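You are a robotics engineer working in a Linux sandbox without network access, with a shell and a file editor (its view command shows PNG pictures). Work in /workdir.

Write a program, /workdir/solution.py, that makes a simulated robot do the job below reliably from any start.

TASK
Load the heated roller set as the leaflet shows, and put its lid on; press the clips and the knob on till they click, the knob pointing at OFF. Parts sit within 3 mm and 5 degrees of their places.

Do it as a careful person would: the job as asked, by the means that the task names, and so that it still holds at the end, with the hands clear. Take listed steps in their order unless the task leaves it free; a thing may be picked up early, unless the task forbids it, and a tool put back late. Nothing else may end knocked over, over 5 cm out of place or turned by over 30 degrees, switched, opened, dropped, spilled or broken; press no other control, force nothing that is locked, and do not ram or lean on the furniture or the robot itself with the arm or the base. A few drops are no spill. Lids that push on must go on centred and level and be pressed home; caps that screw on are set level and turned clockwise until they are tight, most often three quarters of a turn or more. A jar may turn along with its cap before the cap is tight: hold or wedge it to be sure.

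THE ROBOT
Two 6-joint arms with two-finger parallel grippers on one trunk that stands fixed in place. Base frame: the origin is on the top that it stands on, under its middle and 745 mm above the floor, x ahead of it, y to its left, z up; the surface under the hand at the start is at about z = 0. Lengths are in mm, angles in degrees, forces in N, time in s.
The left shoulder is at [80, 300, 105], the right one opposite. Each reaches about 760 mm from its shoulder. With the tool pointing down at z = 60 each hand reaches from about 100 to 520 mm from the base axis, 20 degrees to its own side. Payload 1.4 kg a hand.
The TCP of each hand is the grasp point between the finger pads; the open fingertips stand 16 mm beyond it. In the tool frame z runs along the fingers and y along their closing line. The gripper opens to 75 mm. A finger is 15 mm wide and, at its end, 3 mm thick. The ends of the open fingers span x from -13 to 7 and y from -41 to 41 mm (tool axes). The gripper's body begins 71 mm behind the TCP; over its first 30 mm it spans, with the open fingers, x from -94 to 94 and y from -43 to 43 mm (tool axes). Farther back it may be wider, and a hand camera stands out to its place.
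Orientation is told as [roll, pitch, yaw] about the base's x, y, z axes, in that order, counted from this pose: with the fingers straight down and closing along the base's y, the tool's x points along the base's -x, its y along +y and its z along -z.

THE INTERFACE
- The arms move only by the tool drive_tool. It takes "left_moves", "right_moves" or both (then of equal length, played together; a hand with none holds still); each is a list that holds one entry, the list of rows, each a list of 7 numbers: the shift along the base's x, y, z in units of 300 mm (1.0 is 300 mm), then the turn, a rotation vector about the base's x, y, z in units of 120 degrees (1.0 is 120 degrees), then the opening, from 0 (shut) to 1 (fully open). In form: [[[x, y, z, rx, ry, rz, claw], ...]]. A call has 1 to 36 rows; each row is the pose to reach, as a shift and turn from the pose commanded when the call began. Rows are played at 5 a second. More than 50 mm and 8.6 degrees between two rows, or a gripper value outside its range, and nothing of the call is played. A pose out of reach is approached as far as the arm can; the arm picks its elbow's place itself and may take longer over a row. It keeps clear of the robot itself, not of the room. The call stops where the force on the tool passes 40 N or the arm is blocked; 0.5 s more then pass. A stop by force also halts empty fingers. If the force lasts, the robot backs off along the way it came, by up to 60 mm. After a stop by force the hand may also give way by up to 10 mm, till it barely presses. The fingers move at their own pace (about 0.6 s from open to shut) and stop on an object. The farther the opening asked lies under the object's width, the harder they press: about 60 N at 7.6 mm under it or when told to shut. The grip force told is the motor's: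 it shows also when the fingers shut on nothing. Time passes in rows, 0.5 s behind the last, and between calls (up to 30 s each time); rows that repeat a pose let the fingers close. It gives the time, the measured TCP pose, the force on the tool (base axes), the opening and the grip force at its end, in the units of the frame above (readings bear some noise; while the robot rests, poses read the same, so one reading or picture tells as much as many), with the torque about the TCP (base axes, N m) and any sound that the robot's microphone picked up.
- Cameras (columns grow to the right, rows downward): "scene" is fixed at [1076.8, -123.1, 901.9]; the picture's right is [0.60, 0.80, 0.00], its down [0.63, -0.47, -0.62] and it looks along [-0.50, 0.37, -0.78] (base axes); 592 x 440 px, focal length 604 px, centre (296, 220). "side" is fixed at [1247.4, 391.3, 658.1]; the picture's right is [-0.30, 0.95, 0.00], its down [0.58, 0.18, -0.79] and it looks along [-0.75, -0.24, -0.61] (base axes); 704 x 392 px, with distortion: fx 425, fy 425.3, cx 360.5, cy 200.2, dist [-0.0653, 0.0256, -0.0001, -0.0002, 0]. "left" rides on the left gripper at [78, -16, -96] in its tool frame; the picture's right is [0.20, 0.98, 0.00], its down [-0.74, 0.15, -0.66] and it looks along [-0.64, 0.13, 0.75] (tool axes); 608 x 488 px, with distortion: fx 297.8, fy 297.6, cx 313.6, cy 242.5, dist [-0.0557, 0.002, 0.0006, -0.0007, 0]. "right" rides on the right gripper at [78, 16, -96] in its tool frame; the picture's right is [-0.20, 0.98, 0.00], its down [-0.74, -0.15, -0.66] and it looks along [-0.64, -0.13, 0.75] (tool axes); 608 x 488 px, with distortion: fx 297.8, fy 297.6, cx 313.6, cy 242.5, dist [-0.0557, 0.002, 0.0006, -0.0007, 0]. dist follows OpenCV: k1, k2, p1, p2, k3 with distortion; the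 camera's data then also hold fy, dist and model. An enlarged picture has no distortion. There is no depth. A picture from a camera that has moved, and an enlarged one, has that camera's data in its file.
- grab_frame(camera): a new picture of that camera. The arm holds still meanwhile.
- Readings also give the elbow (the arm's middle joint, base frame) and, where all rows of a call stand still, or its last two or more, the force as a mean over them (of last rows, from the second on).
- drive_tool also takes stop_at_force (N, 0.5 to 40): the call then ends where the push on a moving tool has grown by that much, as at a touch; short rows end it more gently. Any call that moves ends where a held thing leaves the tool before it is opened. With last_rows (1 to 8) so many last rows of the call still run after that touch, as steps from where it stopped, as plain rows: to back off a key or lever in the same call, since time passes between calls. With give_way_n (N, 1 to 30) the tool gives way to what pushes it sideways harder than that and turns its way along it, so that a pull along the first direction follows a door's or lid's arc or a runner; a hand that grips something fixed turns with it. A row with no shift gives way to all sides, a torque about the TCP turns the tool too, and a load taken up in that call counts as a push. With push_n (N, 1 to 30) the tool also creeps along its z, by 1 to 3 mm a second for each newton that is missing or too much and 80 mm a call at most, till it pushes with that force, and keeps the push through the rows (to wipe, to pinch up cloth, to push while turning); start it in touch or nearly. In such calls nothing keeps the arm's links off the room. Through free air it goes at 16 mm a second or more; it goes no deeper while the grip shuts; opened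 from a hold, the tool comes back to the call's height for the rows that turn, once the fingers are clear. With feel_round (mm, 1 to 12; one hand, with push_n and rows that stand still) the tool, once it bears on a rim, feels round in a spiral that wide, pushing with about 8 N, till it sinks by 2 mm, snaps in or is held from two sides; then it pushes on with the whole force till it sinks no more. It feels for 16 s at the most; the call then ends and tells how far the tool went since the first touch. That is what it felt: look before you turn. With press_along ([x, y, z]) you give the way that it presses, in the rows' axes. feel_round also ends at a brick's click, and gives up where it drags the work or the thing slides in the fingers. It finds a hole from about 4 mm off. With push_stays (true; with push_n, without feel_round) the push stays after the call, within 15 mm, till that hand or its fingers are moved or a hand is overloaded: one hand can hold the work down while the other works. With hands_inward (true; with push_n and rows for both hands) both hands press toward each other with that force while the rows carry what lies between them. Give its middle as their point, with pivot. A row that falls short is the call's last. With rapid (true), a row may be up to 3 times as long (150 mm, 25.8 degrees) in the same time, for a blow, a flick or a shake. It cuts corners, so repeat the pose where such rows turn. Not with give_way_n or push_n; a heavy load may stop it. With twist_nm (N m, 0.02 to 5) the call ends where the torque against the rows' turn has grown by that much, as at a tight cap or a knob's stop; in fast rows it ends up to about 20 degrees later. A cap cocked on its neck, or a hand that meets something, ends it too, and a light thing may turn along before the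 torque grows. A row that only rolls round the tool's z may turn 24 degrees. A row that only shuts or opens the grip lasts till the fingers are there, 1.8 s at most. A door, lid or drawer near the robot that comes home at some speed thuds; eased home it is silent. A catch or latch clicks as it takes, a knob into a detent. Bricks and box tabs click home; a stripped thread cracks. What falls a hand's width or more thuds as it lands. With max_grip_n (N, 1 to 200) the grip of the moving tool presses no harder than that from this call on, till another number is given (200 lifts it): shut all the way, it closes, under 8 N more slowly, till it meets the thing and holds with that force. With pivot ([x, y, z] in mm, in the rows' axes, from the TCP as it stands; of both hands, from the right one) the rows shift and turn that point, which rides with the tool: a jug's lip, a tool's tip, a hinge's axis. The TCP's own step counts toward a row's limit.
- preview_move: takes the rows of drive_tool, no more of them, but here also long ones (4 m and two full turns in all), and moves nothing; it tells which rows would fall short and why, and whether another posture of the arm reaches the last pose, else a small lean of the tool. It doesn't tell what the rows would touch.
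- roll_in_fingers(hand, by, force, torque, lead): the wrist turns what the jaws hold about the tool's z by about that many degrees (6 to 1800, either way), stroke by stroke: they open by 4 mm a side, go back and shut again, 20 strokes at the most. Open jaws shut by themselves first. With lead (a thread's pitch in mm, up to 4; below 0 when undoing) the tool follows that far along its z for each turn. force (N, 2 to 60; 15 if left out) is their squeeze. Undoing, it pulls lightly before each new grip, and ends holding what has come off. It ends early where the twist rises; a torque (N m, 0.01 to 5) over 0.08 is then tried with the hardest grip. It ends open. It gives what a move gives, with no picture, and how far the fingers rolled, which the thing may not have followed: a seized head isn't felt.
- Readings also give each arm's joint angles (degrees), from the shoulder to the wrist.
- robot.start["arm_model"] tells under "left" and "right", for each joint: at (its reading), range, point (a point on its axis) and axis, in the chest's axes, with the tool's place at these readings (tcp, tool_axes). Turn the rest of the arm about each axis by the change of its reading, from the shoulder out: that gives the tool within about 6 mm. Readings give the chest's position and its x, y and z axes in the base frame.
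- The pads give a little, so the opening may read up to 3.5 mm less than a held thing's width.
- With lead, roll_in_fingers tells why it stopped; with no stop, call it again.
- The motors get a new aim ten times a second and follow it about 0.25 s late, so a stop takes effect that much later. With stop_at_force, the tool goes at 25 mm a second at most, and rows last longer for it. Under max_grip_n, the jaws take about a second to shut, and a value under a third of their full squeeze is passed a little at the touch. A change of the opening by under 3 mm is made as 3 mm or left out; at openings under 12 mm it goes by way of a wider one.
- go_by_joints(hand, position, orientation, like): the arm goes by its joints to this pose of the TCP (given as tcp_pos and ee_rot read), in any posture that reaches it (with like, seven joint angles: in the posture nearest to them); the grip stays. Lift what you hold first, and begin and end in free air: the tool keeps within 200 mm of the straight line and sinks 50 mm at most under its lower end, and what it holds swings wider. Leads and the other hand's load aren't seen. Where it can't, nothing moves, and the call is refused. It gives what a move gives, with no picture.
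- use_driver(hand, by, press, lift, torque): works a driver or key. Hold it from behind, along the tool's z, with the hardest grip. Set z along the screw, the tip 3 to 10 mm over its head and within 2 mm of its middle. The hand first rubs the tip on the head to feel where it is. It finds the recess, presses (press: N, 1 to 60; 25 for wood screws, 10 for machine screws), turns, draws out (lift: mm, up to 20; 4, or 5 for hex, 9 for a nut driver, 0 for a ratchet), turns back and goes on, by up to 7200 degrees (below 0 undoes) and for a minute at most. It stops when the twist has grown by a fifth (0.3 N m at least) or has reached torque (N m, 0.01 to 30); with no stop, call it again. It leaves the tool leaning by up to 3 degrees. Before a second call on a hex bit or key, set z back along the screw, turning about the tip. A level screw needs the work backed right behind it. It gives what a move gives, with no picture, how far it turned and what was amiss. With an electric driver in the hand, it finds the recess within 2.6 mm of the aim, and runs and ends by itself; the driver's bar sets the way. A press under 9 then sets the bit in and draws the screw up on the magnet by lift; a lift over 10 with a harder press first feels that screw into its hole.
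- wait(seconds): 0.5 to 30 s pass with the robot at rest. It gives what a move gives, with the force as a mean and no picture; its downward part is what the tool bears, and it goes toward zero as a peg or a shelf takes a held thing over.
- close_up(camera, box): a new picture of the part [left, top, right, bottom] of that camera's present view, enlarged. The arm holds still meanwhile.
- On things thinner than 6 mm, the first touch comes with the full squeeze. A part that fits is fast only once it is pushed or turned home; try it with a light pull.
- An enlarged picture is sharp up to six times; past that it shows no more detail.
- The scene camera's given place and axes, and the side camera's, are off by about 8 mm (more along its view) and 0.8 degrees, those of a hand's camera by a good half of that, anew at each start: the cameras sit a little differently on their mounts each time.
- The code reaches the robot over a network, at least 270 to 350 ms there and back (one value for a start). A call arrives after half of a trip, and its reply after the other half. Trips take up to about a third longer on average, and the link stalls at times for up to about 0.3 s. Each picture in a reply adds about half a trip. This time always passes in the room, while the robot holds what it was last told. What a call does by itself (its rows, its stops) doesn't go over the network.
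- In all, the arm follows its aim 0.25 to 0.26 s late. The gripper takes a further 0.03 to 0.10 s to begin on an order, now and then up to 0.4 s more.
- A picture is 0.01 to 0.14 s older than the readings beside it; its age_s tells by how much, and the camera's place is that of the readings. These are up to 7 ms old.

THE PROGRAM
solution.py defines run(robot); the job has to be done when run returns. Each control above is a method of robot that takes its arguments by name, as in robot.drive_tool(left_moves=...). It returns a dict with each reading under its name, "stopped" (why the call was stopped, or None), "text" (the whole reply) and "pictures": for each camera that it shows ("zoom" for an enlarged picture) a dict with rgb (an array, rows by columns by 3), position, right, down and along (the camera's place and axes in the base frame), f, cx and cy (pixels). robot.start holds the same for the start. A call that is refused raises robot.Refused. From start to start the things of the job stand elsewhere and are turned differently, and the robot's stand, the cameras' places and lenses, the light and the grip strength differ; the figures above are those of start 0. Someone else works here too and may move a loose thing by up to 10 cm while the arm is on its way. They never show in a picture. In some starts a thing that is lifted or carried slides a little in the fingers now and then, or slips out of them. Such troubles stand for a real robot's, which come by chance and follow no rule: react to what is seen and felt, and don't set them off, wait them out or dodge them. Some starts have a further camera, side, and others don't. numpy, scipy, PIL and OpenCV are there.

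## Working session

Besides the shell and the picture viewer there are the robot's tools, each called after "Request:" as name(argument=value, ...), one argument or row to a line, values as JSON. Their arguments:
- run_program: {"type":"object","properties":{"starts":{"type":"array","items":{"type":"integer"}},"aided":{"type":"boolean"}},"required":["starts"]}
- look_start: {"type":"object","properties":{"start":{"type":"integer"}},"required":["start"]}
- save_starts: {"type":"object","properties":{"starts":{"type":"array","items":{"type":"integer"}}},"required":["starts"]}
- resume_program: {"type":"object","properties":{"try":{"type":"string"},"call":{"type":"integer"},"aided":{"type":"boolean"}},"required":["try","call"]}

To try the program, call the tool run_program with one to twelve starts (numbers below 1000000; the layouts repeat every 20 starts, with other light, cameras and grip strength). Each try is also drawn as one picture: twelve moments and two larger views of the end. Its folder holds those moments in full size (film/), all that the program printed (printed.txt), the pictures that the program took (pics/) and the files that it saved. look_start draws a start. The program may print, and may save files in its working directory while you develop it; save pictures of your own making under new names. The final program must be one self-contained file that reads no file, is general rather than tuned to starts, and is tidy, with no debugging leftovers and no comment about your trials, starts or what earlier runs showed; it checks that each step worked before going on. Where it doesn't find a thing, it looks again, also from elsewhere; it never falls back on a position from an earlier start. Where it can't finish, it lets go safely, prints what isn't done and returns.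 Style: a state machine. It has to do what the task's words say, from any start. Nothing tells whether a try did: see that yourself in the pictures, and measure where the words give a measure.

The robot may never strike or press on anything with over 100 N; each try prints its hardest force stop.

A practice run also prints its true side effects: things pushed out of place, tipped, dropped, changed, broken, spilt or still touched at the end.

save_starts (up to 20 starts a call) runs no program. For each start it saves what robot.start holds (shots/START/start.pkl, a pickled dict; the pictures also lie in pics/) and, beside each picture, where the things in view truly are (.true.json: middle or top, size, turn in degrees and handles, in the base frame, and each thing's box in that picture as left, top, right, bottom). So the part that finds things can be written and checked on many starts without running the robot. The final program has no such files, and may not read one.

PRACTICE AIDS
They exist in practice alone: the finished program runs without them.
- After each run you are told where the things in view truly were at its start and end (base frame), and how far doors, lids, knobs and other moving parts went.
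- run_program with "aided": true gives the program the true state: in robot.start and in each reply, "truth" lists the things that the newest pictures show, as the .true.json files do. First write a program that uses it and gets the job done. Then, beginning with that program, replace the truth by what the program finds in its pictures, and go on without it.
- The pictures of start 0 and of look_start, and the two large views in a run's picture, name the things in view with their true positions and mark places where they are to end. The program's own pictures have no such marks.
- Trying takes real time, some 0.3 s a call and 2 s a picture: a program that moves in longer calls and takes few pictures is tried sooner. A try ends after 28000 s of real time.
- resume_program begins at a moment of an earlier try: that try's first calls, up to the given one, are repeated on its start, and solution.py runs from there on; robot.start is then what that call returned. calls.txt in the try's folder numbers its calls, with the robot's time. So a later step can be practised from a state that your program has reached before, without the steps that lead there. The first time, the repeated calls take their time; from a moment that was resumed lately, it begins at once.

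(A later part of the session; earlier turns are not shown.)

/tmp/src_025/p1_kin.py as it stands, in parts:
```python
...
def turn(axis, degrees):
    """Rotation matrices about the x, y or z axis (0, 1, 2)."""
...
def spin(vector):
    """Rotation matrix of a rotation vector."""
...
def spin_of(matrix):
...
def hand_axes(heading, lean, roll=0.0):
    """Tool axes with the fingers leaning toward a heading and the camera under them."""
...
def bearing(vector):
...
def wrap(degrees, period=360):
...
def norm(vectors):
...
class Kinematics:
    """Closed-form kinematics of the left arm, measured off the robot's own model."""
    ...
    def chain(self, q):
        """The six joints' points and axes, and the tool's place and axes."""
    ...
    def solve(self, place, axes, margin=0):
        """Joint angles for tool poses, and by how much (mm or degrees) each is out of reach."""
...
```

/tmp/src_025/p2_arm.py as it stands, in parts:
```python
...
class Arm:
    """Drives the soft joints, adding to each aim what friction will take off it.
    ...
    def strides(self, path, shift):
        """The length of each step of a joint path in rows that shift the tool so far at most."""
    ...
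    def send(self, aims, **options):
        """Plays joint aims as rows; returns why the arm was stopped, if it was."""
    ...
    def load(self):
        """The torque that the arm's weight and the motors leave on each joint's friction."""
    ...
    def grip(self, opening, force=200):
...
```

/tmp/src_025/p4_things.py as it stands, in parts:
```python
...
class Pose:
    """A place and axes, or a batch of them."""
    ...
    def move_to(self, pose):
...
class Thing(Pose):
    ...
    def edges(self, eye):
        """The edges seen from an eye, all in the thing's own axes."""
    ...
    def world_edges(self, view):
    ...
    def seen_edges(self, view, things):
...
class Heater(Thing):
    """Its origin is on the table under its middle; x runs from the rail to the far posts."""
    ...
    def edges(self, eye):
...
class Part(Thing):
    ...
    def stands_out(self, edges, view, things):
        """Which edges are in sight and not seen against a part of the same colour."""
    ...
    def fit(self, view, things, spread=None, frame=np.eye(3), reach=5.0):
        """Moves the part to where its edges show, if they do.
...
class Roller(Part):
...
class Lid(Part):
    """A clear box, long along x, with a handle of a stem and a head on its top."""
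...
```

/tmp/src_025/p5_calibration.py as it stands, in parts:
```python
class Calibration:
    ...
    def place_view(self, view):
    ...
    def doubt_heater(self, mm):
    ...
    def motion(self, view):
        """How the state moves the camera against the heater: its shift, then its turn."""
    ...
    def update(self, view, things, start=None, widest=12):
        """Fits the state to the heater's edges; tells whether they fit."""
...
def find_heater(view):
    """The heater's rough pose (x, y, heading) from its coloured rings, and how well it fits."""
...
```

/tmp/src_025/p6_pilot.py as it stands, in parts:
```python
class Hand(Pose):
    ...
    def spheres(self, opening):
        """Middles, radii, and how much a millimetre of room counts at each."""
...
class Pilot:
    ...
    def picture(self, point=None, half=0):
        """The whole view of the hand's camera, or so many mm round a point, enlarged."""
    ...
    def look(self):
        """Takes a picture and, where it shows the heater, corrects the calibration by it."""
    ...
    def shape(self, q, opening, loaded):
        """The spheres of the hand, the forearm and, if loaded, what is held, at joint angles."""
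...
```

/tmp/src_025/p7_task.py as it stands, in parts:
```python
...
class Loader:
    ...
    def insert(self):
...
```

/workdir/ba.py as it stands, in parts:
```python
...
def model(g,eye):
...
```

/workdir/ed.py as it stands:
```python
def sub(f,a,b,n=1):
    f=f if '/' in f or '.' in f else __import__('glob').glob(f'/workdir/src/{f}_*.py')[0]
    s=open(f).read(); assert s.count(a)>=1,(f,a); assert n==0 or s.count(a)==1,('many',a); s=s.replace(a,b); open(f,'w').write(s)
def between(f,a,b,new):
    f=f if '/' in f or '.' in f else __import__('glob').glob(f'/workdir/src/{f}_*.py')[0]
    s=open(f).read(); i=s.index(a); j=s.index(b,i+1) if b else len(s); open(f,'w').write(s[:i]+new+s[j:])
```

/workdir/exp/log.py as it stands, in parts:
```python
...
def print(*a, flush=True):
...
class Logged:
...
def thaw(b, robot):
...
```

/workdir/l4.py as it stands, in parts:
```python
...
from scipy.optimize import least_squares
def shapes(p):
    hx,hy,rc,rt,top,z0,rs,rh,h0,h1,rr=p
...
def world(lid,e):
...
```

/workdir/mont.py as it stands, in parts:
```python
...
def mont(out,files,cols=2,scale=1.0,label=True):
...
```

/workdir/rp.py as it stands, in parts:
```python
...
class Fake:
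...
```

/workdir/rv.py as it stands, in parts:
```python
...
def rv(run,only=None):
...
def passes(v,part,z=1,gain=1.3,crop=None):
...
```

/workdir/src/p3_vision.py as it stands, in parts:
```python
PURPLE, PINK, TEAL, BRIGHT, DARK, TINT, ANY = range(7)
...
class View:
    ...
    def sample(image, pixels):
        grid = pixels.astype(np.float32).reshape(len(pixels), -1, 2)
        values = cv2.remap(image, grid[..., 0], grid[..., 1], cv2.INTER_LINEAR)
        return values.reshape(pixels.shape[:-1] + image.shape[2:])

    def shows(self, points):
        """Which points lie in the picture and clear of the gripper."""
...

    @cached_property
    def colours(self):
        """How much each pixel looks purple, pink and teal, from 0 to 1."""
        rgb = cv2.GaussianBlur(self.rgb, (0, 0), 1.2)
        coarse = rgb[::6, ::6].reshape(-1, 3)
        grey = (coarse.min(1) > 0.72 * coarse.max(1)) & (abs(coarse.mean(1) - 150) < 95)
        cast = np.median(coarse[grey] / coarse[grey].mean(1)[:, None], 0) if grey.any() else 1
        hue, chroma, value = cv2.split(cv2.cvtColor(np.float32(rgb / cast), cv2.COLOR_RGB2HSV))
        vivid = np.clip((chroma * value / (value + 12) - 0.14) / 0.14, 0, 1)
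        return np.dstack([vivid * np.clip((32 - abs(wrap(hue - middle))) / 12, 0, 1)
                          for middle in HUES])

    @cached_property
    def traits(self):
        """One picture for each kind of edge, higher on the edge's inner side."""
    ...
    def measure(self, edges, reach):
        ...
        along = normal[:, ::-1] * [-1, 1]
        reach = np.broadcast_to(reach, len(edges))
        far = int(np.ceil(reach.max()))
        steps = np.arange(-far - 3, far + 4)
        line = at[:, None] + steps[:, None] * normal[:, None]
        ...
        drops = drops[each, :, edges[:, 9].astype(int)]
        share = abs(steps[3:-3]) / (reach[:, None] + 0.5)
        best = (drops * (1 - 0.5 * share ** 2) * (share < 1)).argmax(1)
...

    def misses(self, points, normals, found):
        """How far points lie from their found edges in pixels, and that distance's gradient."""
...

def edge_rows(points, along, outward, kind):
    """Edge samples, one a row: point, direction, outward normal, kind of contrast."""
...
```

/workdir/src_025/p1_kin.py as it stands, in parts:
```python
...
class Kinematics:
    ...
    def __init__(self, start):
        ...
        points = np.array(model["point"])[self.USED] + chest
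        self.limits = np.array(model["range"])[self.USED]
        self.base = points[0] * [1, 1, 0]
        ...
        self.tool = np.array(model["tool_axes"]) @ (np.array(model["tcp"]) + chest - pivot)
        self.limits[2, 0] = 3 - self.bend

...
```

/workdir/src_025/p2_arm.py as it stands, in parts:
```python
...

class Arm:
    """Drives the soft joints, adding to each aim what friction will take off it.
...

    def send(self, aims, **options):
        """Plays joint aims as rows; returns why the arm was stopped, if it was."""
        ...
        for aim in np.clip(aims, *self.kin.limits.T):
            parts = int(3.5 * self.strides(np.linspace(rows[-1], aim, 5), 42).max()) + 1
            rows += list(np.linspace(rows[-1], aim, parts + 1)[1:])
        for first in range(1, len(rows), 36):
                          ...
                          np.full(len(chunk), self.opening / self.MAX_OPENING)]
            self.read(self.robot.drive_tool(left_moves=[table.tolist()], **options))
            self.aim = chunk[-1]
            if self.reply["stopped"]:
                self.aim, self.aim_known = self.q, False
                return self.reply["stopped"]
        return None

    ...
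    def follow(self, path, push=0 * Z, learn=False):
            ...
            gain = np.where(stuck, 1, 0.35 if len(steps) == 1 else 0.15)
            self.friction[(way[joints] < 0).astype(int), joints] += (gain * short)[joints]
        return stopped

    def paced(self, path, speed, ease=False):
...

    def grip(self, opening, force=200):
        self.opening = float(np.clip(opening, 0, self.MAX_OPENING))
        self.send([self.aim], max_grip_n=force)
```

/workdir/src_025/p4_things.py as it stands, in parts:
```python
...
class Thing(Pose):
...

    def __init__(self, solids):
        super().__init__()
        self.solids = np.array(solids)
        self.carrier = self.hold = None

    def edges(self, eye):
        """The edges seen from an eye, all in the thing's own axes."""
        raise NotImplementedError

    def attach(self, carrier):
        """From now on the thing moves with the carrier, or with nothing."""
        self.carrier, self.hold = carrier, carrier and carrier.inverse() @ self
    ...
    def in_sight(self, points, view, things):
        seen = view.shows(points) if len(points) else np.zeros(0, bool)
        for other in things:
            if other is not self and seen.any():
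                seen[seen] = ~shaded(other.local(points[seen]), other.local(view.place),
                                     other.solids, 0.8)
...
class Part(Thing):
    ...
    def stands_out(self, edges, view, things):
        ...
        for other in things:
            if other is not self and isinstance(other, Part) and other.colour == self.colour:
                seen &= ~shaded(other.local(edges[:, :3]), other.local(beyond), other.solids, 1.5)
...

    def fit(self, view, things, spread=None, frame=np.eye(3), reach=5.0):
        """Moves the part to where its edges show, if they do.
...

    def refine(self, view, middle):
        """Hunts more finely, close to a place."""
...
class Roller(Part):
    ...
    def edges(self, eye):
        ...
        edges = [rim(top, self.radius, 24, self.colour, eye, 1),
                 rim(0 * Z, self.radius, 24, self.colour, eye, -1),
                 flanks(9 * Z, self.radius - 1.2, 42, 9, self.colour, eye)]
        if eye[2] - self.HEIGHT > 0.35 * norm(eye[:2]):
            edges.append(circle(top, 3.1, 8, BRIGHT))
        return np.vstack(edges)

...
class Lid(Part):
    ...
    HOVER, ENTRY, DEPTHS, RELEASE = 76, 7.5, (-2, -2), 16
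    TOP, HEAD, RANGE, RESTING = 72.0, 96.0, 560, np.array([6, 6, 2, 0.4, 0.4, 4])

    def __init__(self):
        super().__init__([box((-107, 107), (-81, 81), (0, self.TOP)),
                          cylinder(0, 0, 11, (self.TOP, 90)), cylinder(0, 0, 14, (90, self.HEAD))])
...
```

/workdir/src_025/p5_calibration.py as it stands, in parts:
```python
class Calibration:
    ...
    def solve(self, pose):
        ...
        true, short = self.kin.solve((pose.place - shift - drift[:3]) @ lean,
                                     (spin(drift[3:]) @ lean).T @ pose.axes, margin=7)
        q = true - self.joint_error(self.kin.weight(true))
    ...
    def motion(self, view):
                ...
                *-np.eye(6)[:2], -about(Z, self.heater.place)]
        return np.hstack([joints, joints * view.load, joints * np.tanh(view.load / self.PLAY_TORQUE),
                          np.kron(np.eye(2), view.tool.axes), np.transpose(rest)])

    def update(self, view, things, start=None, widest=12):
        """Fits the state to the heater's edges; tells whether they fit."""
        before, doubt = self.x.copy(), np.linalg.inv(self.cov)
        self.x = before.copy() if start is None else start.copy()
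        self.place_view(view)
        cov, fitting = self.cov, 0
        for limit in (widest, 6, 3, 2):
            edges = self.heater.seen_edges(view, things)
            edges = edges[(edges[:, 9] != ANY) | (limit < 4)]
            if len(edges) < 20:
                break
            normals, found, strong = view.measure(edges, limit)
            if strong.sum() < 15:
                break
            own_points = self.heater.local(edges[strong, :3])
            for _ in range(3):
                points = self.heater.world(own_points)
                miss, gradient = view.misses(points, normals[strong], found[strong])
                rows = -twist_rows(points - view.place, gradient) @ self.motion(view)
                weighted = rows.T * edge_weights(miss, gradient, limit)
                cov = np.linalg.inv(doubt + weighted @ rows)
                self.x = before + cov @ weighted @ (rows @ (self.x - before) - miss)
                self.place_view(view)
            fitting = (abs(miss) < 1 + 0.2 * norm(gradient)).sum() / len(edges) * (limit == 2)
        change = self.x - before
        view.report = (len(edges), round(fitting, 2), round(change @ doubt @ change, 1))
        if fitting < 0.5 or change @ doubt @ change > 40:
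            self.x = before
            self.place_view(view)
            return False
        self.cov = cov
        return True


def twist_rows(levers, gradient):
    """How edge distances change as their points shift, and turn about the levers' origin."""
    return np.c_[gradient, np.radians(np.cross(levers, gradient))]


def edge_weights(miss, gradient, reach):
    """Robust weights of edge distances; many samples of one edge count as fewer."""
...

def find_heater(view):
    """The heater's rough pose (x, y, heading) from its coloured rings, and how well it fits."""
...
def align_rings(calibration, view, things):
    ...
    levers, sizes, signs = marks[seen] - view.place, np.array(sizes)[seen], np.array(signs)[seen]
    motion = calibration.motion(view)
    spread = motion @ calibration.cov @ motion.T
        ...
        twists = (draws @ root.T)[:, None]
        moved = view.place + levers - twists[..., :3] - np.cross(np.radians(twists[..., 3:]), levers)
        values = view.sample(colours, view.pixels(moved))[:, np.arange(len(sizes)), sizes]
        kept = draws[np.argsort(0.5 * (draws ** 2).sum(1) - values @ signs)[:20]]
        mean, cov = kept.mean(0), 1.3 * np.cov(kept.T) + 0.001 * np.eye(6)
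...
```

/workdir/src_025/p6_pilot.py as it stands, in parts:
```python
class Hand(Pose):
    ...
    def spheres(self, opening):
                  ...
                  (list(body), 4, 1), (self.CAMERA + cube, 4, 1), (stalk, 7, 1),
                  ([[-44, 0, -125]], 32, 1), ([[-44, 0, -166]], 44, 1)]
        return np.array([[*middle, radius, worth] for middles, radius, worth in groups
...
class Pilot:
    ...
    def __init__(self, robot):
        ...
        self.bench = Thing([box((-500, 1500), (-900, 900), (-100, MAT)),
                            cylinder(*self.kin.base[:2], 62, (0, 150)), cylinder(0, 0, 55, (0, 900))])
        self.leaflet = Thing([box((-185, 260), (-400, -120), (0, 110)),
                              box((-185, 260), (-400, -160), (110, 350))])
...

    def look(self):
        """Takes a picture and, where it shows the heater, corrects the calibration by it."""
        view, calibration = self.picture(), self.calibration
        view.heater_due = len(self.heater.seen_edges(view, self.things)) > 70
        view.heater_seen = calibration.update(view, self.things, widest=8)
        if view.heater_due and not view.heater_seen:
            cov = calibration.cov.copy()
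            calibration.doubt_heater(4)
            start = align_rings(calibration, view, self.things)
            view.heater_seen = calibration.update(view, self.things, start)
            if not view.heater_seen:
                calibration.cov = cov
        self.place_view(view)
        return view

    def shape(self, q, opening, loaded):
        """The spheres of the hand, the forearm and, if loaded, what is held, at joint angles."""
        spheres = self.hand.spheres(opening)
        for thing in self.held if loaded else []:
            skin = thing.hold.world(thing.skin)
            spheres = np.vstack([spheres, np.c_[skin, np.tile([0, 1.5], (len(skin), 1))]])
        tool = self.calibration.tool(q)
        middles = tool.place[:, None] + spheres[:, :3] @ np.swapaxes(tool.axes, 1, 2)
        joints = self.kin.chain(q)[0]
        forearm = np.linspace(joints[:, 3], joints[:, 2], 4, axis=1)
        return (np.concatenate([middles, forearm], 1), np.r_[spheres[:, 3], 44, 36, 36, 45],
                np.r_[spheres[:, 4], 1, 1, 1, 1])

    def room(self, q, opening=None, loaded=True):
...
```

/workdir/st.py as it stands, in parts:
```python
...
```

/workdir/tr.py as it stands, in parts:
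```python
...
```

```bash
cd /workdir && python3 - <<'E'
from ed import *
between('p4','    def edges(self, eye):\n        profile = [(107, 0)',None,'''    def edges(self, eye):
        stem = flanks((self.TOP + 3) * Z, 10.4, 11, 6, TINT, eye)
        head = outline(self.HEAD_SHAPE, 2.5, TINT, eye)
        return np.vstack([outline(self.BODY_SHAPE, 8, TINT, eye), head[head[:, 8] > -0.5],
                          stem[~shaded(stem[:, :3], eye, self.solids[2:], 0.5)]])
''')
sub('p4','''np.array([6, 6, 2, 0.4, 0.4, 4])
''','''np.array([6, 6, 2, 0.4, 0.4, 4])
    BODY_SHAPE = rounded((97.6, 71.1), [(0, 9.4), (65.8, 9.4), (68.9, 8.6), (71.2, 6.3), (72, 3.2)])
    HEAD_SHAPE = rounded((0, 0), [(87.5, 11), (90.5, 13.6), (94.5, 13.6), (96, 12)])
''')
E
cat > l5.py <<'E'
from rv import *
ims=[]
for a in sys.argv[1:]:
    run,ks=a.split(':'); run='025_start'+run; ks=[int(k) for k in ks.split(',')]; V=rv(run,ks)
    L=pickle.load(open(f'runs/{run}/log.pkl','rb')); x=[l for l in L[:300] if 'x' in l][-1]['x']; H=Pose([*x[33:35],0],turn(2,x[35])); T=H@Pose([275,40,9],turn(2,90))
    for k in ks:
        v=V[k]; lid=[t for t in v.things if isinstance(t,Lid)]; lid=lid[0] if lid else Lid(); lid.move_to(T)
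        r=lid.fit(v,v.things); print(run,k,np.round(r,2),'off',lid.place-T.place,spin_of(lid.axes@T.axes.T),'cam',v.place-T.place)
        ims.append(passes(v,lid))
mont('/workdir/v/a.png',ims,3)
E
timeout 300 python3 l5.py 39:482,486,503,505 37:467,476,478 35:458,469
```

```text
025_start39 482 [0.71 0.7 ] off [-0.83 -0.91 -0.12] [-0.09  0.65  0.27] cam [-107.48   -4.31   63.05]
025_start39 486 [0.72 2.3 ] off [-0.53  1.82 -0.45] [ 0.14  0.19 -0.1 ] cam [-360.86  173.05  220.29]
025_start39 503 [0.75 0.92] off [ 0.09 -0.96  0.06] [ 0.08 -0.36  0.92] cam [-114.38    8.37   91.69]
025_start39 505 [0.   0.67] off [0. 0. 0.] [0. 0. 0.] cam [-109.34   18.96   33.03]
025_start37 467 [0.89 0.95] off [-2.29 -0.5  -0.15] [ 0.02 -0.47  0.09] cam [-119.8    -5.08   87.92]
025_start37 476 [0.94 2.3 ] off [ 6.12 -3.48 -0.39] [ 0.01 -0.01 -0.76] cam [-371.41  173.21  223.57]
025_start37 478 [0.89 0.95] off [ 4.95 -1.6  -0.2 ] [ 0.03 -0.62  0.1 ] cam [-118.64  -10.8    87.8 ]
025_start35 458 [0.85 1.08] off [ 0.74 -0.26 -0.34] [ 0.1  -0.61  1.84] cam [-112.64   -3.23   77.57]
025_start35 469 [0.67 0.75] off [-0.14 -0.86  0.05] [-0.09  0.61  0.69] cam [-113.56   -5.7    59.79]
```

View /workdir/v/a.png

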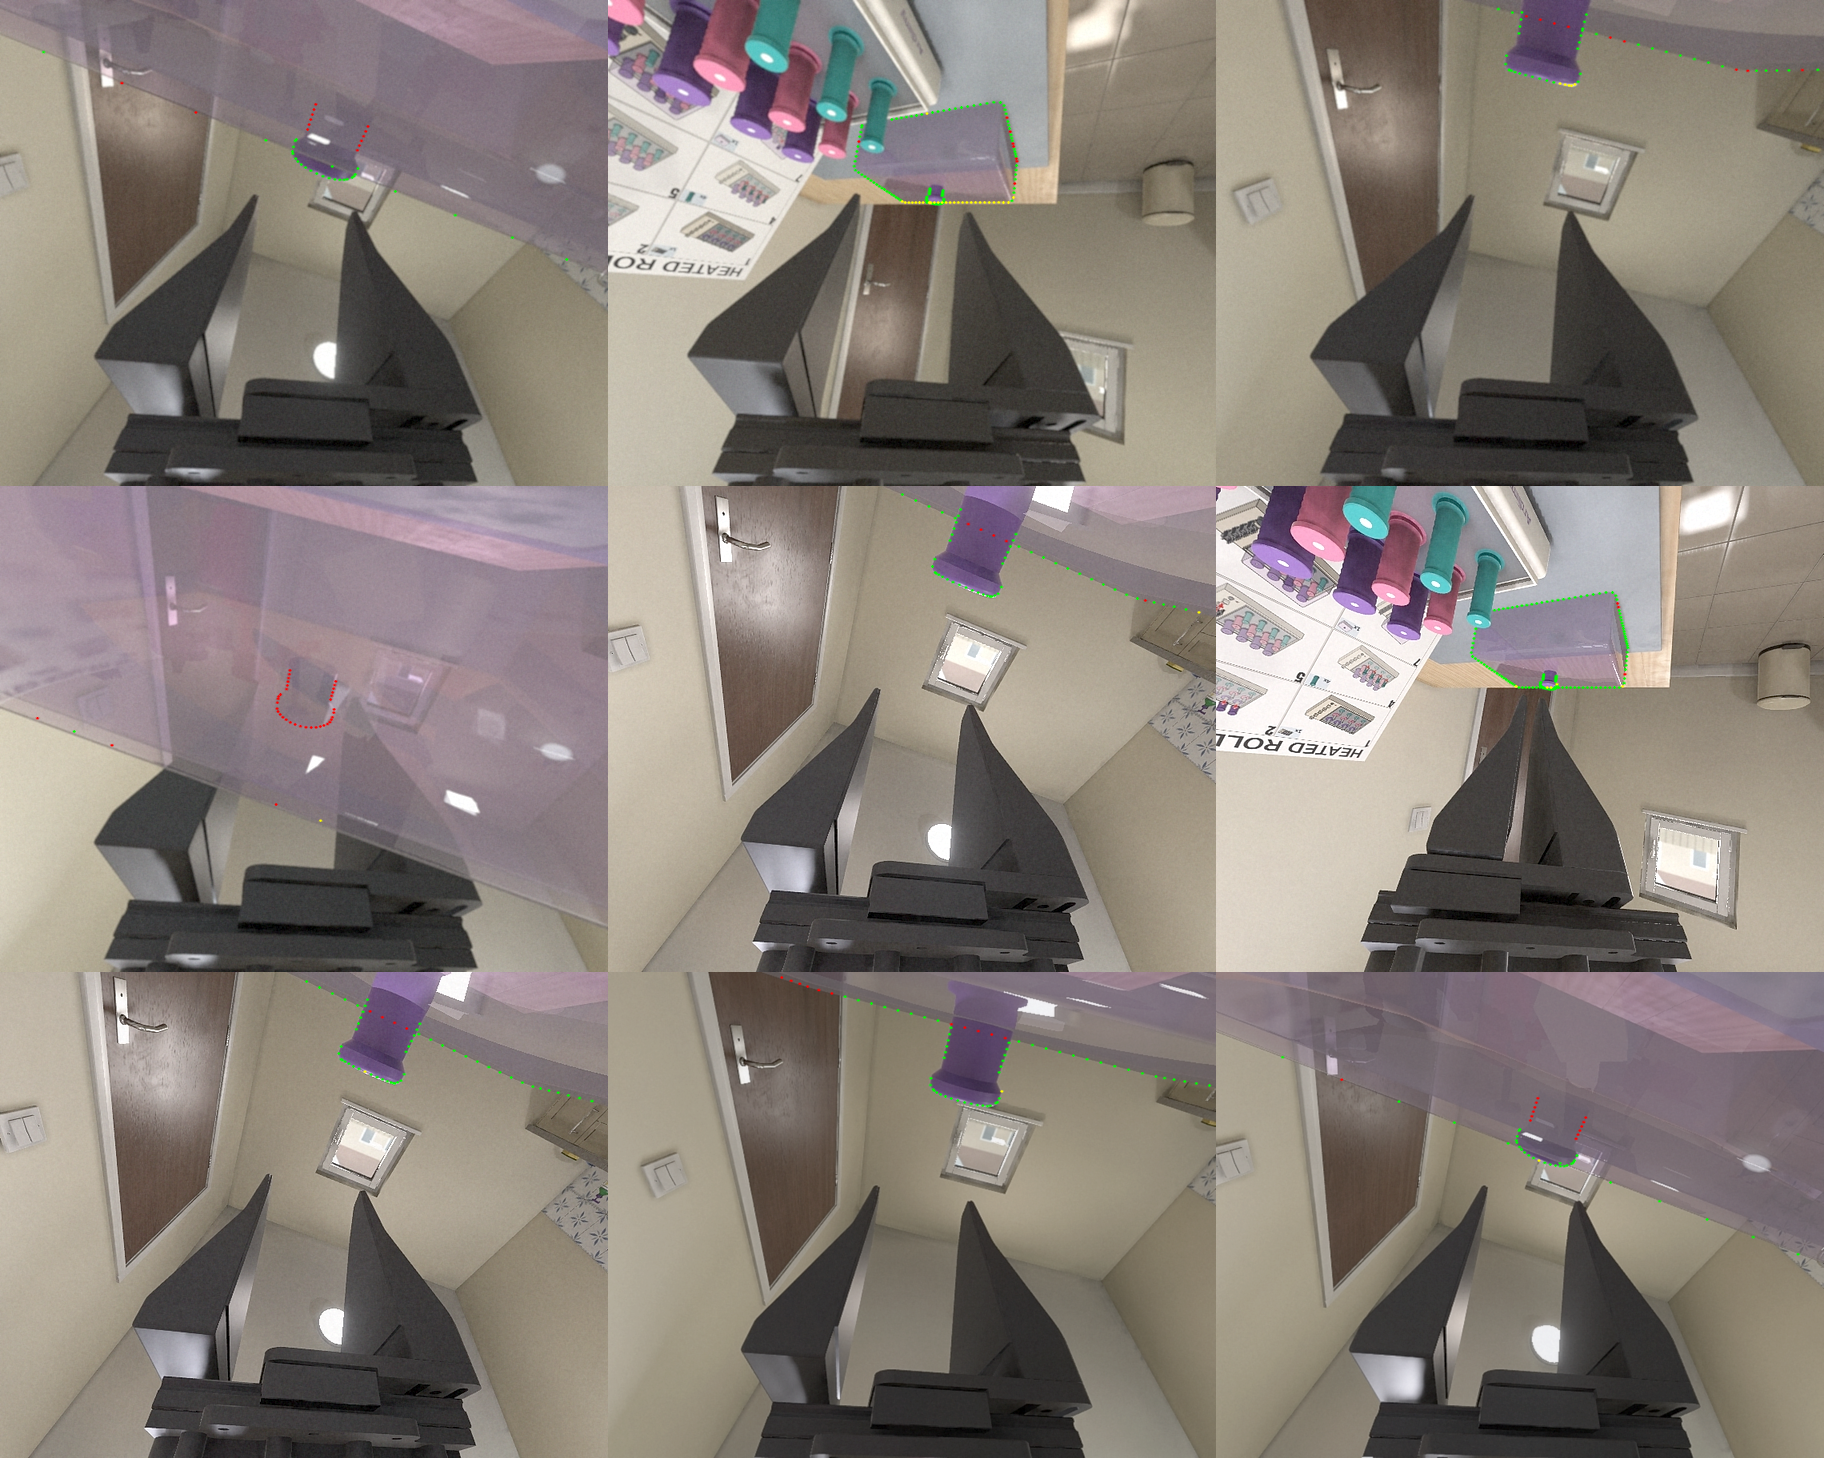

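```bash
cd /workdir && for s in 28 33; do echo == $s; python3 tr.py 025_start$s 0 60 | grep -v "fit " | head -32; done; for s in 29 30 31 32 34 35 36 37 38 39; do python3 tr.py 025_start$s 0 17 | grep look | awk '{printf "%s/%s/%s/%s ", $4,$5,$6,$7} END {print ""}'; done
```

```text
== 28
[0 0s] find_heater
[2 1s] calibrate
  look #4 due seen 312.0 0.96 2.1 at [486.  160.1 172.9] lean 28 heading -37
  look #6 due  322.0 0.81 53.1 at [500.4 165.  164.9] lean 23 heading -55
  look #8 due  280.0 0.9 51.0 at [479.8 175.5 152.2] lean 45 heading -30
  look #10 due  254.0 0.9 46.1 at [495.3 136.2 126.9] lean 55 heading -10
  look #12 due  331.0 0.44 32.9 at [482.3 103.9 170.2] lean 25 heading 10
  look #14 due seen 309.0 0.98 39.0 at [473.5  97.  158.2] lean 23 heading 25
  look #16 due seen 288.0 0.94 17.8 at [416.1 134.1 162.5] lean 12 heading -10
large roller: the heater's rings were not seen well enough
[16 27s] recover
[18 30s] search
  look #20 due seen 255.0 0.98 0.9 at [459.5 294.5 144.7] lean 10 heading -70
  look #22 due seen 222.0 0.97 2.7 at [579.6 307.1 131.2] lean 31 heading -39
  look #24 due seen 149.0 0.96 4.2 at [545.1 227.7 220.7] lean 40 heading -20
  look #26 due seen 89.0 0.98 2.8 at [305.6 234.5 147.2] lean 0 heading -65
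  look #28 due seen 151.0 0.91 0.8 at [225.7 240.2 147.7] lean 0 heading -74
[28 65s] choose
[28 65s] approach
  look #30   0.0 0.0 0.0 at [203.1 143.3  98.3] lean 52 heading -3
  look #32   0.0 0.0 0.0 at [204.7 141.5  61.7] lean 52 heading 3
[32 76s] grasp
[37 86s] carry
  look #39 due seen 93.0 0.95 1.2 at [580.4 126.7 170.5] lean 51 heading -27
[39 91s] align
  look #41  seen 36.0 0.94 6.5 at [636.7  98.5 153.1] lean 50 heading -26
[44 100s] insert
inserted [0.3 0.4 3.8] 8.0
[46 105s] release
[48 108s] verify
  look #49   18.0 0.0 0.0 at [638.2  98.  142.2] lean 50 heading -26
seated large roller 0.97 0.69 [-0.2  0.5 -0.1] [0.4 0.2 0. ]
== 33
[0 0s] find_heater
[2 1s] calibrate
  look #4 due seen 319.0 0.92 0.7 at [512.1 159.8 169.4] lean 27 heading -40
  look #6 due seen 310.0 0.97 1.6 at [528.3 184.3 158.7] lean 31 heading -69
  look #8 due seen 279.0 0.95 1.7 at [504.8 166.  150.9] lean 45 heading -30
  look #10 due seen 246.0 0.93 2.6 at [521.8 125.9 127. ] lean 55 heading -10
  look #12 due seen 303.0 0.96 0.6 at [503.6 111.4 171.7] lean 25 heading -5
  look #14 due seen 305.0 0.99 0.5 at [495.1  99.5 161.3] lean 24 heading 10
  look #16 due seen 287.0 0.97 2.6 at [451.6 118.1 157.1] lean 21 heading -9
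[16 27s] search
  look #18 due seen 203.0 0.96 2.1 at [460.9 294.8 144.9] lean 10 heading -69
  look #20 due seen 230.0 0.98 1.3 at [574.1 306.9 129.1] lean 30 heading -41
  look #22 due seen 242.0 0.94 2.8 at [545.8 225.6 219.5] lean 40 heading -20
  look #24  seen 24.0 0.96 0.4 at [306.7 235.2 146.6] lean 0 heading -40
  look #26 due seen 93.0 0.92 2.2 at [224.3 239.4 146.2] lean 0 heading -127
[26 62s] choose
[26 62s] approach
  look #28   0.0 0.0 0.0 at [203.5 148.6 101.6] lean 60 heading -9
  look #30   0.0 0.0 0.0 at [202.5 147.5  64. ] lean 60 heading -9
[30 74s] grasp
[33 80s] carry
  look #35 due seen 107.0 0.94 4.4 at [608.4  94.4 169.2] lean 59 heading -16
[35 86s] align
  look #37   18.0 0.0 0.0 at [682.3  71.2 150.6] lean 58 heading -16
[42 99s] insert
inserted [-0.1 -0.5  1.4] 4.0
[44 104s] release
[46 107s] verify
  look #47   0.0 0.0 0.0 at [683.2  67.7 167.9] lean 60 heading -17
seated large roller 1.0 0.62 [-0.3 -1.9  0.1] [ 0.5 -0.5  0. ]
[47 107s] choose
[47 107s] approach
seen/306.0/0.92/0.9 seen/321.0/0.94/1.2 seen/280.0/0.95/4.4 seen/246.0/0.87/1.7 seen/314.0/0.98/0.6 seen/299.0/0.96/1.5 seen/304.0/0.93/1.1 
seen/317.0/0.97/1.9 seen/319.0/0.92/1.9 seen/286.0/0.96/3.3 seen/250.0/0.94/2.5 seen/310.0/0.97/2.6 seen/288.0/0.99/1.7 seen/262.0/0.97/4.2 
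seen/311.0/0.92/2.3 seen/311.0/0.95/0.8 seen/277.0/0.94/1.1 seen/253.0/0.9/0.7 seen/309.0/0.93/7.1 seen/301.0/0.98/4.3 seen/241.0/0.94/1.4 
seen/317.0/0.95/2.3 seen/328.0/0.95/0.3 seen/297.0/0.95/2.9 seen/248.0/0.92/0.8 seen/319.0/0.97/0.5 seen/281.0/0.98/2.4 seen/264.0/0.98/2.4 
seen/322.0/0.95/1.7 seen/303.0/0.96/8.0 seen/286.0/0.94/3.0 seen/250.0/0.94/0.9 seen/318.0/0.97/3.6 seen/286.0/0.99/3.0 seen/274.0/0.95/0.2 
seen/318.0/0.96/0.8 seen/330.0/0.94/3.3 seen/283.0/0.95/3.1 seen/245.0/0.92/1.6 seen/316.0/0.98/0.9 seen/305.0/0.97/0.7 seen/301.0/0.98/0.3 
seen/316.0/0.95/3.1 seen/302.0/0.97/3.0 seen/286.0/0.96/1.7 seen/245.0/0.85/0.5 seen/312.0/0.97/5.8 seen/294.0/0.98/5.0 seen/273.0/0.96/0.8 
seen/319.0/0.96/2.7 seen/322.0/0.93/2.0 seen/286.0/0.96/1.0 seen/246.0/0.93/2.8 seen/311.0/0.97/3.5 seen/306.0/0.98/2.9 seen/297.0/0.96/3.7 
seen/321.0/0.96/1.2 seen/327.0/0.94/1.4 seen/289.0/0.94/5.4 seen/248.0/0.93/1.4 seen/316.0/0.99/0.4 seen/306.0/0.97/5.6 seen/291.0/0.96/0.8 
seen/314.0/0.94/3.8 seen/324.0/0.94/1.0 seen/289.0/0.94/0.3 seen/251.0/0.93/2.8 seen/323.0/0.97/1.6 seen/305.0/0.98/0.1 seen/293.0/0.94/1.9 
```

```bash
cd /workdir && cat runs/025_start*/trace.txt | grep "look #" | awk '{ if ($3=="due" && $4!="seen") print }' | wc -l; for s in 29 30 31 32 34 35 36 37 38 39; do grep "look #" runs/025_start$s/trace.txt | awk -v s=$s '{ if ($3=="due" && $4!="seen") print s,$0 }'; done | head -30; grep -h -v -E "look #|fit |^\[|^inserted|^seated|^pushed|^SOUND|^stretch" runs/025_start*/trace.txt | sort | uniq -c | sort -rn | head -30
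```

```text
13
32   look #287 due  76.0 0.39 3.6 at [630.2 126.6 111.9] lean 50 heading -17
     12 medium roller: none was found
     10 lid: it did not go on
     10 clip: none is within reach
      7 lid: it is out of reach
      6 medium roller: row 1 steps farther than a row can; nothing moved
      6 clip: none was found
      5 medium roller: it is not on its seat
      5 clip: it did not go on
      4 lid: things are not where they were
      3 lid: none was found
      2 medium roller: things are not where they were
      2 medium roller: the fingers did not close on it
      2 lid: the fingers did not close on it
      2 
      1 small roller: it did not go on
      1 medium roller: the arm was stopped: stopped in row 10 (left hand): the force on the tool passed its limit at 63 N (the readings are from after the stop); the commanded pose is now the measured one
      1 medium roller: it is not between the fingers as it should be
      1 lid: the arm was stopped: stopped in row 7 (left hand): the force on the tool passed its limit at 40 N (the readings are from after the stop); the commanded pose is now the measured one
      1 lid: the arm was stopped: stopped in row 7 (left hand): the arm was blocked; the commanded pose is now the measured one
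      1 lid: the arm was stopped: stopped in row 6 (left hand): the arm was blocked; the commanded pose is now the measured one
      1 large roller: things are not where they were
      1 large roller: the heater's rings were not seen well enough
      1 large roller: the arm was stopped: stopped in row 6 (left hand): the held thing left the tool; the commanded pose is now the measured one
      1 cv2.error: OpenCV(4.12.0) /io/opencv/modules/imgproc/src/imgwarp.cpp:1703: error: (-215:Assertion failed) !_map1.empty() in function 'remap'
      1 clip: things are not where they were
      1 clip: it is not on its seat
      1 clip: it is not between the fingers as it should be
      1 clip: it did not click
      1 Traceback (most recent call last):
      1 STOPPED 77 stopped in row 6 (left hand): the held thing left the tool; the commanded pose is now the measured one
```

```bash
cd /workdir && python3 - <<'E'
from ed import *
sub('p1','self.limits = np.array(model["range"])[self.USED]','self.limits = np.array(model["range"])[self.USED] + [3, -3]')
sub('p2','''            parts = int(3.5 * self.strides(np.linspace(rows[-1], aim, 5), 42).max()) + 1
''','''            parts = int(10.6 * self.strides(np.linspace(rows[-1], aim, 13), 42).max()) + 1
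''')
sub('p2','def send(self, aims, **options):','def send(self, aims):')
sub('p2','left_moves=[table.tolist()], **options)','left_moves=[table.tolist()])')
sub('p2','''            if self.reply["stopped"]:
                self.aim, self.aim_known = self.q, False
                return self.reply["stopped"]
''','''            if self.reply["stopped"] or "out of reach" in self.reply["text"]:
                self.aim, self.aim_known = self.q, False
                return self.reply["stopped"] or "a pose was out of reach"
''')
sub('p2','''(gain * short)[joints]
''','''(gain * short)[joints]
            self.friction = np.clip(self.friction, self.FRICTION - 0.7, self.FRICTION + 0.9)
''')
between('p2','    def grip(self',None,'''    def grip(self, opening):
        self.opening = float(np.clip(opening, 0, self.MAX_OPENING))
        self.send([self.aim])
''')
between('p4','    def edges(self, eye):\n        stem = flanks',None,'''    @cached_property
    def skin(self):
        """The box is open below."""
        points = super().skin
        return points[(abs(points) > [100, 75, 70]).any(1)]

    def edges(self, eye):
        head = outline(self.HEAD_SHAPE, 2.5, TINT, eye)
        pieces = [outline(self.BODY_SHAPE, 8, TINT, eye), head[head[:, 8] > -0.5],
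                  flanks((self.TOP + 3) * Z, 10.4, 11, 6, TINT, eye)]
        hiding = self.solids[1:], self.solids[:1], self.solids[::2]
        return np.vstack([edges[~shaded(edges[:, :3], eye, solids, 0.3)]
                          for edges, solids in zip(pieces, hiding)])
''')
E
python3 - <<'E'
import pickle,numpy as np
F=[]
from st import *
for s in (29,35,37,39,38):
    S=states(f'runs/025_start{s}'); key=[k for k in S if k[1]=='carry'][-1]; ld=thaw(S[key],Logged(Fake(pickle.load(open('/workdir/shots/15/start.pkl','rb'))))); print(s,np.round(ld.arm.friction-Arm.FRICTION,2).tolist())
E
```

```text
29 [[0.14, 0.28, 0.0, 0.17, 0.3, 0.17], [0.06, 0.03, -0.15, 0.14, 0.25, 0.26]]
35 [[0.08, 0.02, -0.21, 0.12, 0.11, 0.12], [0.07, 0.34, -0.56, 0.39, 0.22, 0.23]]
37 [[-0.03, 0.21, 0.14, -0.03, -0.12, -0.01], [0.21, 0.38, 0.09, 0.44, 0.28, 0.17]]
39 [[0.16, -0.09, -0.21, 0.31, 0.06, 0.31], [-0.01, 0.06, 0.19, 0.39, 0.09, -0.33]]
38 [[0.16, -0.06, 0.0, 0.34, 0.31, -0.14], [0.06, -0.03, -0.47, 0.16, -0.04, 0.01]]
```

```bash
cd /workdir && python3 - <<'E'
from ed import *
sub('p1','self.limits[2, 0] = 3 - self.bend','self.limits[2, 0] = 5 - self.bend')
sub('p5','margin=7','margin=4')
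sub('p2','''class Arm:''','''class HeaterLost(Interrupted):
    """The heater is not where it was."""


class Arm:''')
# vision
sub('p3','''        grid = pixels.astype(np.float32).reshape(len(pixels), -1, 2)
''','''        if not pixels.size:
            return np.zeros(pixels.shape[:-1] + image.shape[2:])
        grid = pixels.astype(np.float32).reshape(len(pixels), -1, 2)
''')
sub('p3','''        reach = np.broadcast_to(reach, len(edges))
        far = int(np.ceil(reach.max()))
''','''        far = int(np.ceil(reach))
''')
sub('p3','(reach[:, None] + 0.5)','(reach + 0.5)')
between('p3','    def misses(self','def edge_rows','''
class Sighting:
    """Where a view shows some edges of a thing, looked for within a reach of pixels."""

    def __init__(self, view, thing, edges, reach, slack=0.15):
        normals, found, strong = view.measure(edges, reach)
        self.view, self.thing, self.reach, self.sought = view, thing, reach, len(edges)
        self.points = thing.local(edges[strong, :3])
        self.normals, self.found = normals[strong], found[strong]
        self.slack = np.broadcast_to(slack, len(edges))[strong]

    def misses(self, pivot):
        """How many pixels each edge is off now, and how that changes as the thing shifts,
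        and turns about a pivot. Also the edges' robust weights; many count as fewer.
        """
        view, points = self.view, self.thing.world(self.points)
        local = (points - view.place) @ view.axes
        slope = np.c_[self.normals, -(self.normals * local[:, :2]).sum(1) / local[:, 2]]
        gradient = (slope * view.focal / local[:, 2:]) @ view.axes.T
        miss = ((view.pixels(points) - self.found) * self.normals).sum(1)
        noise = np.hypot(max(0.4, self.reach / 5), self.slack * norm(gradient))
        weights = 1 / (noise ** 2 + miss ** 2) / max(1, len(miss) / 80)
        return miss, np.c_[gradient, np.radians(np.cross(points - pivot, gradient))], weights


''')
sub('p4','''        seen = view.shows(points) if len(points) else np.zeros(0, bool)
        for other in things:
            if other is not self and seen.any():
''','''        seen = view.shows(points)
        for other in things:
            if other is not self and other.colour != TINT and seen.any():
''')
sub('p4','''    def __init__(self, solids):
        super().__init__()
''','''    colour = None

    def __init__(self, solids):
        super().__init__()
''')
sub('p4','if other is not self and isinstance(other, Part) and other.colour == self.colour:','if other is not self and other.colour == self.colour:')
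between('p4','    def fit(self','    def refine','''    def fit(self, views, things, spread=None, frame=np.eye(3), reach=5.0):
        """Moves the part to where its edges show in some views, if they do.

        The spread tells how far it may be off along and about the frame's axes.
        Gives the share of the edges in sight that fit, and how well it is in sight.
        """
        before, middle = self + 0, self.middle
        basis = np.kron(np.eye(2), frame) * (self.RESTING if spread is None else spread)
        state, fitting, in_sight = np.zeros(6), 0, 0
        for share in (1, 0.5, 0.25, 0):
            sightings, fitting, in_sight = [], 0, 0
            for view in views:
                edges = self.world_edges(view)
                seen = self.stands_out(edges, view, things)
                limit = max(share * reach * view.focal / max(norm(middle - view.place), 40), 2.5)
                sightings.append(Sighting(view, self, edges[seen], limit))
                in_sight += seen.sum() / np.clip(len(edges), 30, 60)
            sought = sum(sighting.sought for sighting in sightings)
            if sought < 12 or sum(len(sighting.points) for sighting in sightings) < 8:
                break
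            for _ in range(3):
                miss, twists, weights = map(np.concatenate, zip(
                    *(sighting.misses(middle) for sighting in sightings)))
                rows = twists @ basis
                state = np.linalg.solve(np.eye(6) + rows.T * weights @ rows,
                                        rows.T * weights @ (rows @ state - miss))
                shift, swing = np.split(basis @ state, 2)
                self.place = middle + shift + spin(swing) @ (before.place - middle)
                self.axes = spin(swing) @ before.axes
            fitting = (abs(miss) < 0.7 + 0.4 * norm(twists[:, :3])).sum() / sought
        if fitting < 0.55 or state @ state > 25:
            self.move_to(before)
            return min(fitting, 0.5), in_sight
        return fitting, in_sight

    def hunt(self, view, middle, half, cell, step):
        """Sets the part on its best-showing pose in a square of places; gives its score."""
        span = np.arange(-half, half + 0.01, cell)
        shifts = np.array(list(product(span, span, [0])))
        swings = wrap(np.arange(0, self.SYMMETRY, step), self.SYMMETRY)
        best = (-1, None)
        for heading in bearing(self.axes[:, 0]) + swings:
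            self.move_to(Pose(middle, turn(2, heading)))
            scores = view.votes(self.world_edges(view), shifts, 0.8 * cell)
            if scores.max() > best[0]:
                best = (scores.max(), self + shifts[scores.argmax()])
        self.move_to(best[1])
        return best[0]

''')
sub('p4','''                 rim(0 * Z, self.radius, 24, self.colour, eye, -1),
                 flanks(9 * Z, self.radius - 1.2, 42, 9, self.colour, eye)]
''','''                 flanks(9 * Z, self.radius - 1.2, 42, 9, self.colour, eye)]
        if not isinstance(self.carrier, Heater):
            edges.append(rim(0 * Z, self.radius, 24, self.colour, eye, -1))
''')
between('p5','    def update(self','def find_heater','''    def update(self, view, things, start=None, widest=12):
        """Fits the state to the heater's edges; tells whether they fit."""
        before, doubt = self.x.copy(), np.linalg.inv(self.cov)
        self.x = before.copy() if start is None else start.copy()
        self.place_view(view)
        cov, fitting = self.cov, 0
        for limit in (widest, 6, 3, 2):
            edges, slack = landmarks(self.heater, view, things)
            used = (edges[:, 9] != ANY) | (limit < 4)
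            sighting = Sighting(view, self.heater, edges[used], limit, slack[used])
            if sighting.sought < 20 or len(sighting.points) < 15:
                break
            for _ in range(3):
                miss, twists, weights = sighting.misses(view.place)
                rows = -twists @ self.motion(view)
                cov = np.linalg.inv(doubt + rows.T * weights @ rows)
                self.x = before + cov @ rows.T * weights @ (rows @ (self.x - before) - miss)
                self.place_view(view)
            close = abs(miss) < 1 + 1.3 * sighting.slack * norm(twists[:, :3])
            fitting = close.sum() / sighting.sought * (limit == 2)
        change = self.x - before
        view.report = (len(edges), round(fitting, 2), round(change @ doubt @ change, 1))
        if fitting < 0.5 or change @ doubt @ change > 25:
            self.x = before
            self.place_view(view)
            return False
        self.cov = cov
        return True


def landmarks(heater, view, things):
    """The edges in sight of the heater and its rollers, and how many mm each may be off."""
    rollers = [thing for thing in things if isinstance(thing, Roller) and thing.carrier is heater]
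    for roller in rollers:
        roller.move_to(heater @ roller.hold)
    edges = heater.seen_edges(view, things)
    own = len(edges)
    for roller in rollers:
        if norm(roller.middle - view.place) < roller.RANGE:
            more = roller.world_edges(view)[::2]
            edges = np.vstack([edges, more[roller.stands_out(more, view, things)]])
    return edges, np.where(np.arange(len(edges)) < own, 0.15, 0.5)


''')
between('p5','def find_heater','    motion = calibration.motion(view)','''def find_heater(view, filled):
    """The heater's rough pose (x, y, heading), and how well it fits.

    It goes by the colours of the rings, and of the rollers' tops on the posts that are filled.
    """
    cell, margin, best = 4.0, 45, (0, None)
    span = np.arange(-90, 91) * cell
    middle = view.place + 200 * view.axes[:, 2] * [1, 1, 0]
    grid = np.dstack(np.meshgrid(middle[0] + span, middle[1] + span, indexing="ij"))
    blobs = []
    for level in (Heater.DECK, Heater.DECK + Roller.HEIGHT):
        pixels = view.pixels(np.insert(grid, 2, level, axis=2))
        seen = view.sample(view.colours * view.free[..., None], pixels)
        blobs.append(np.pad(cv2.blur(seen, (7, 7)) - cv2.blur(seen, (15, 15)),
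                            [(margin, margin), (margin, margin), (0, 0)]))
    middle_post = Heater.POSTS.mean((0, 1))
    for scale, heading in product((0.88, 1, 1.14), range(-180, 180, 5)):
        offsets = (Heater.POSTS - middle_post) @ turn(2, heading).T * scale / cell
        score = sum(blobs[full][i:i + len(span), j:j + len(span), size] for size in range(3)
                    for (i, j, _), full in zip(margin + np.round(offsets[size]).astype(int),
                                               filled[size])) / 12
        if score.max() > best[0]:
            spot = grid.reshape(-1, 2)[score.argmax()] - (turn(2, heading) @ middle_post)[:2]
            best = (score.max(), np.r_[spot, heading])
    return best


def align_colours(calibration, view, things):
    """A state near the present one at which the colours lie inside the landmarks' edges."""
    edges = landmarks(calibration.heater, view, things)[0]
    edges = edges[edges[:, 9] <= TEAL]
    if len(edges) < 30:
        return None
    edges = edges[::1 + len(edges) // 150]
    levers = np.vstack([edges[:, :3] + step * edges[:, 6:9] for step in (-4, 4)]) - view.place
    sizes, signs = np.tile(edges[:, 9].astype(int), 2), np.repeat([1, -0.7], len(edges))
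''')
sub('p5','''        moved = view.place + levers - twists[..., :3] - np.cross(np.radians(twists[..., 3:]), levers)
        values = view.sample(colours, view.pixels(moved))[:, np.arange(len(sizes)), sizes]
''','''        moved = levers - twists[..., :3] - np.cross(np.radians(twists[..., 3:]), levers)
        values = view.sample(colours, view.pixels(view.place + moved))
        values = values[:, np.arange(len(sizes)), sizes]
''')
sub('p5','''        return np.hstack([joints, joints * view.load, joints * np.tanh(view.load / self.PLAY_TORQUE),
''','''        return np.hstack([joints, joints * view.load,
                          joints * np.tanh(view.load / self.PLAY_TORQUE),
''')
between('p6','    def look(self)','    def shape','''    def look(self):
        """Takes a picture and, where it shows the heater, corrects the calibration by it."""
        view, calibration = self.picture(), self.calibration
        view.heater_due = len(landmarks(self.heater, view, self.things)[0]) > 70
        view.heater_seen = calibration.update(view, self.things, widest=8)
        if view.heater_due and not view.heater_seen:
            view.heater_seen = self.refit(view, 4, farthest=10)
        self.place_view(view)
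        return view

    def refit(self, view, doubt, farthest=np.inf):
        """Fits the heater anew, as if it might have shifted by some mm; tells whether it fits."""
        calibration = self.calibration
        state, cov, before = calibration.x.copy(), calibration.cov.copy(), self.heater.place
        calibration.doubt_heater(doubt)
        fits = calibration.update(view, self.things, align_colours(calibration, view, self.things))
        fits = fits and norm(self.heater.place - before) < farthest
        if not fits:
            calibration.x, calibration.cov = state, cov
        self.place_view(view)
        return fits

''')
sub('p6','''                            cylinder(*self.kin.base[:2], 62, (0, 150)), cylinder(0, 0, 55, (0, 900))])
''','''                            box((-200, 75), (-300, 300), (0, 110)), cylinder(0, 0, 55, (0, 900)),
                            cylinder(*self.kin.base[:2], 76, (0, 150))])
''')
sub('p6','''([[-44, 0, -125]], 32, 1), ([[-44, 0, -166]], 44, 1)]''','''([[-44, 0, -125]], 32, 1), ([[-44, 0, -166]], 36, 1)]''')
sub('p6','''        joints = self.kin.chain(q)[0]
        forearm = np.linspace(joints[:, 3], joints[:, 2], 4, axis=1)
        return (np.concatenate([middles, forearm], 1), np.r_[spheres[:, 3], 44, 36, 36, 45],
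                np.r_[spheres[:, 4], 1, 1, 1, 1])
''','''        joints, lines = self.kin.chain(q)[:2]
        motor = joints[:, 4:5] + 45 * lines[:, 4:5]
        forearm = np.linspace(joints[:, 3], joints[:, 2], 4, axis=1)
        return (np.concatenate([middles, motor, forearm], 1),
                np.r_[spheres[:, 3], 34, 42, 36, 36, 45], np.r_[spheres[:, 4], np.ones(5)])
''')
sub('p6','''    def grip(self, opening, force=200):
        self.arm.grip(opening, force)''','''    def grip(self, opening):
        self.arm.grip(opening)''')
E
python3 - <<'E'
from rp import *
k=Kinematics(pickle.load(open('/workdir/shots/15/start.pkl','rb'))); q=k.solve(np.array([800.,180,100]),hand_axes(-9,84))[0]; print(q,k.chain(q)[1][4],k.limits)
E
```

```text
[  9.29  68.22  43.3  -15.53  90.29   0.03] [ 0.1  -0.02  0.99] [[-145.    170.  ]
 [ -85.    115.  ]
 [  18.75  172.  ]
 [ -85.     85.  ]
 [   5.    175.  ]
 [-115.    115.  ]]
```

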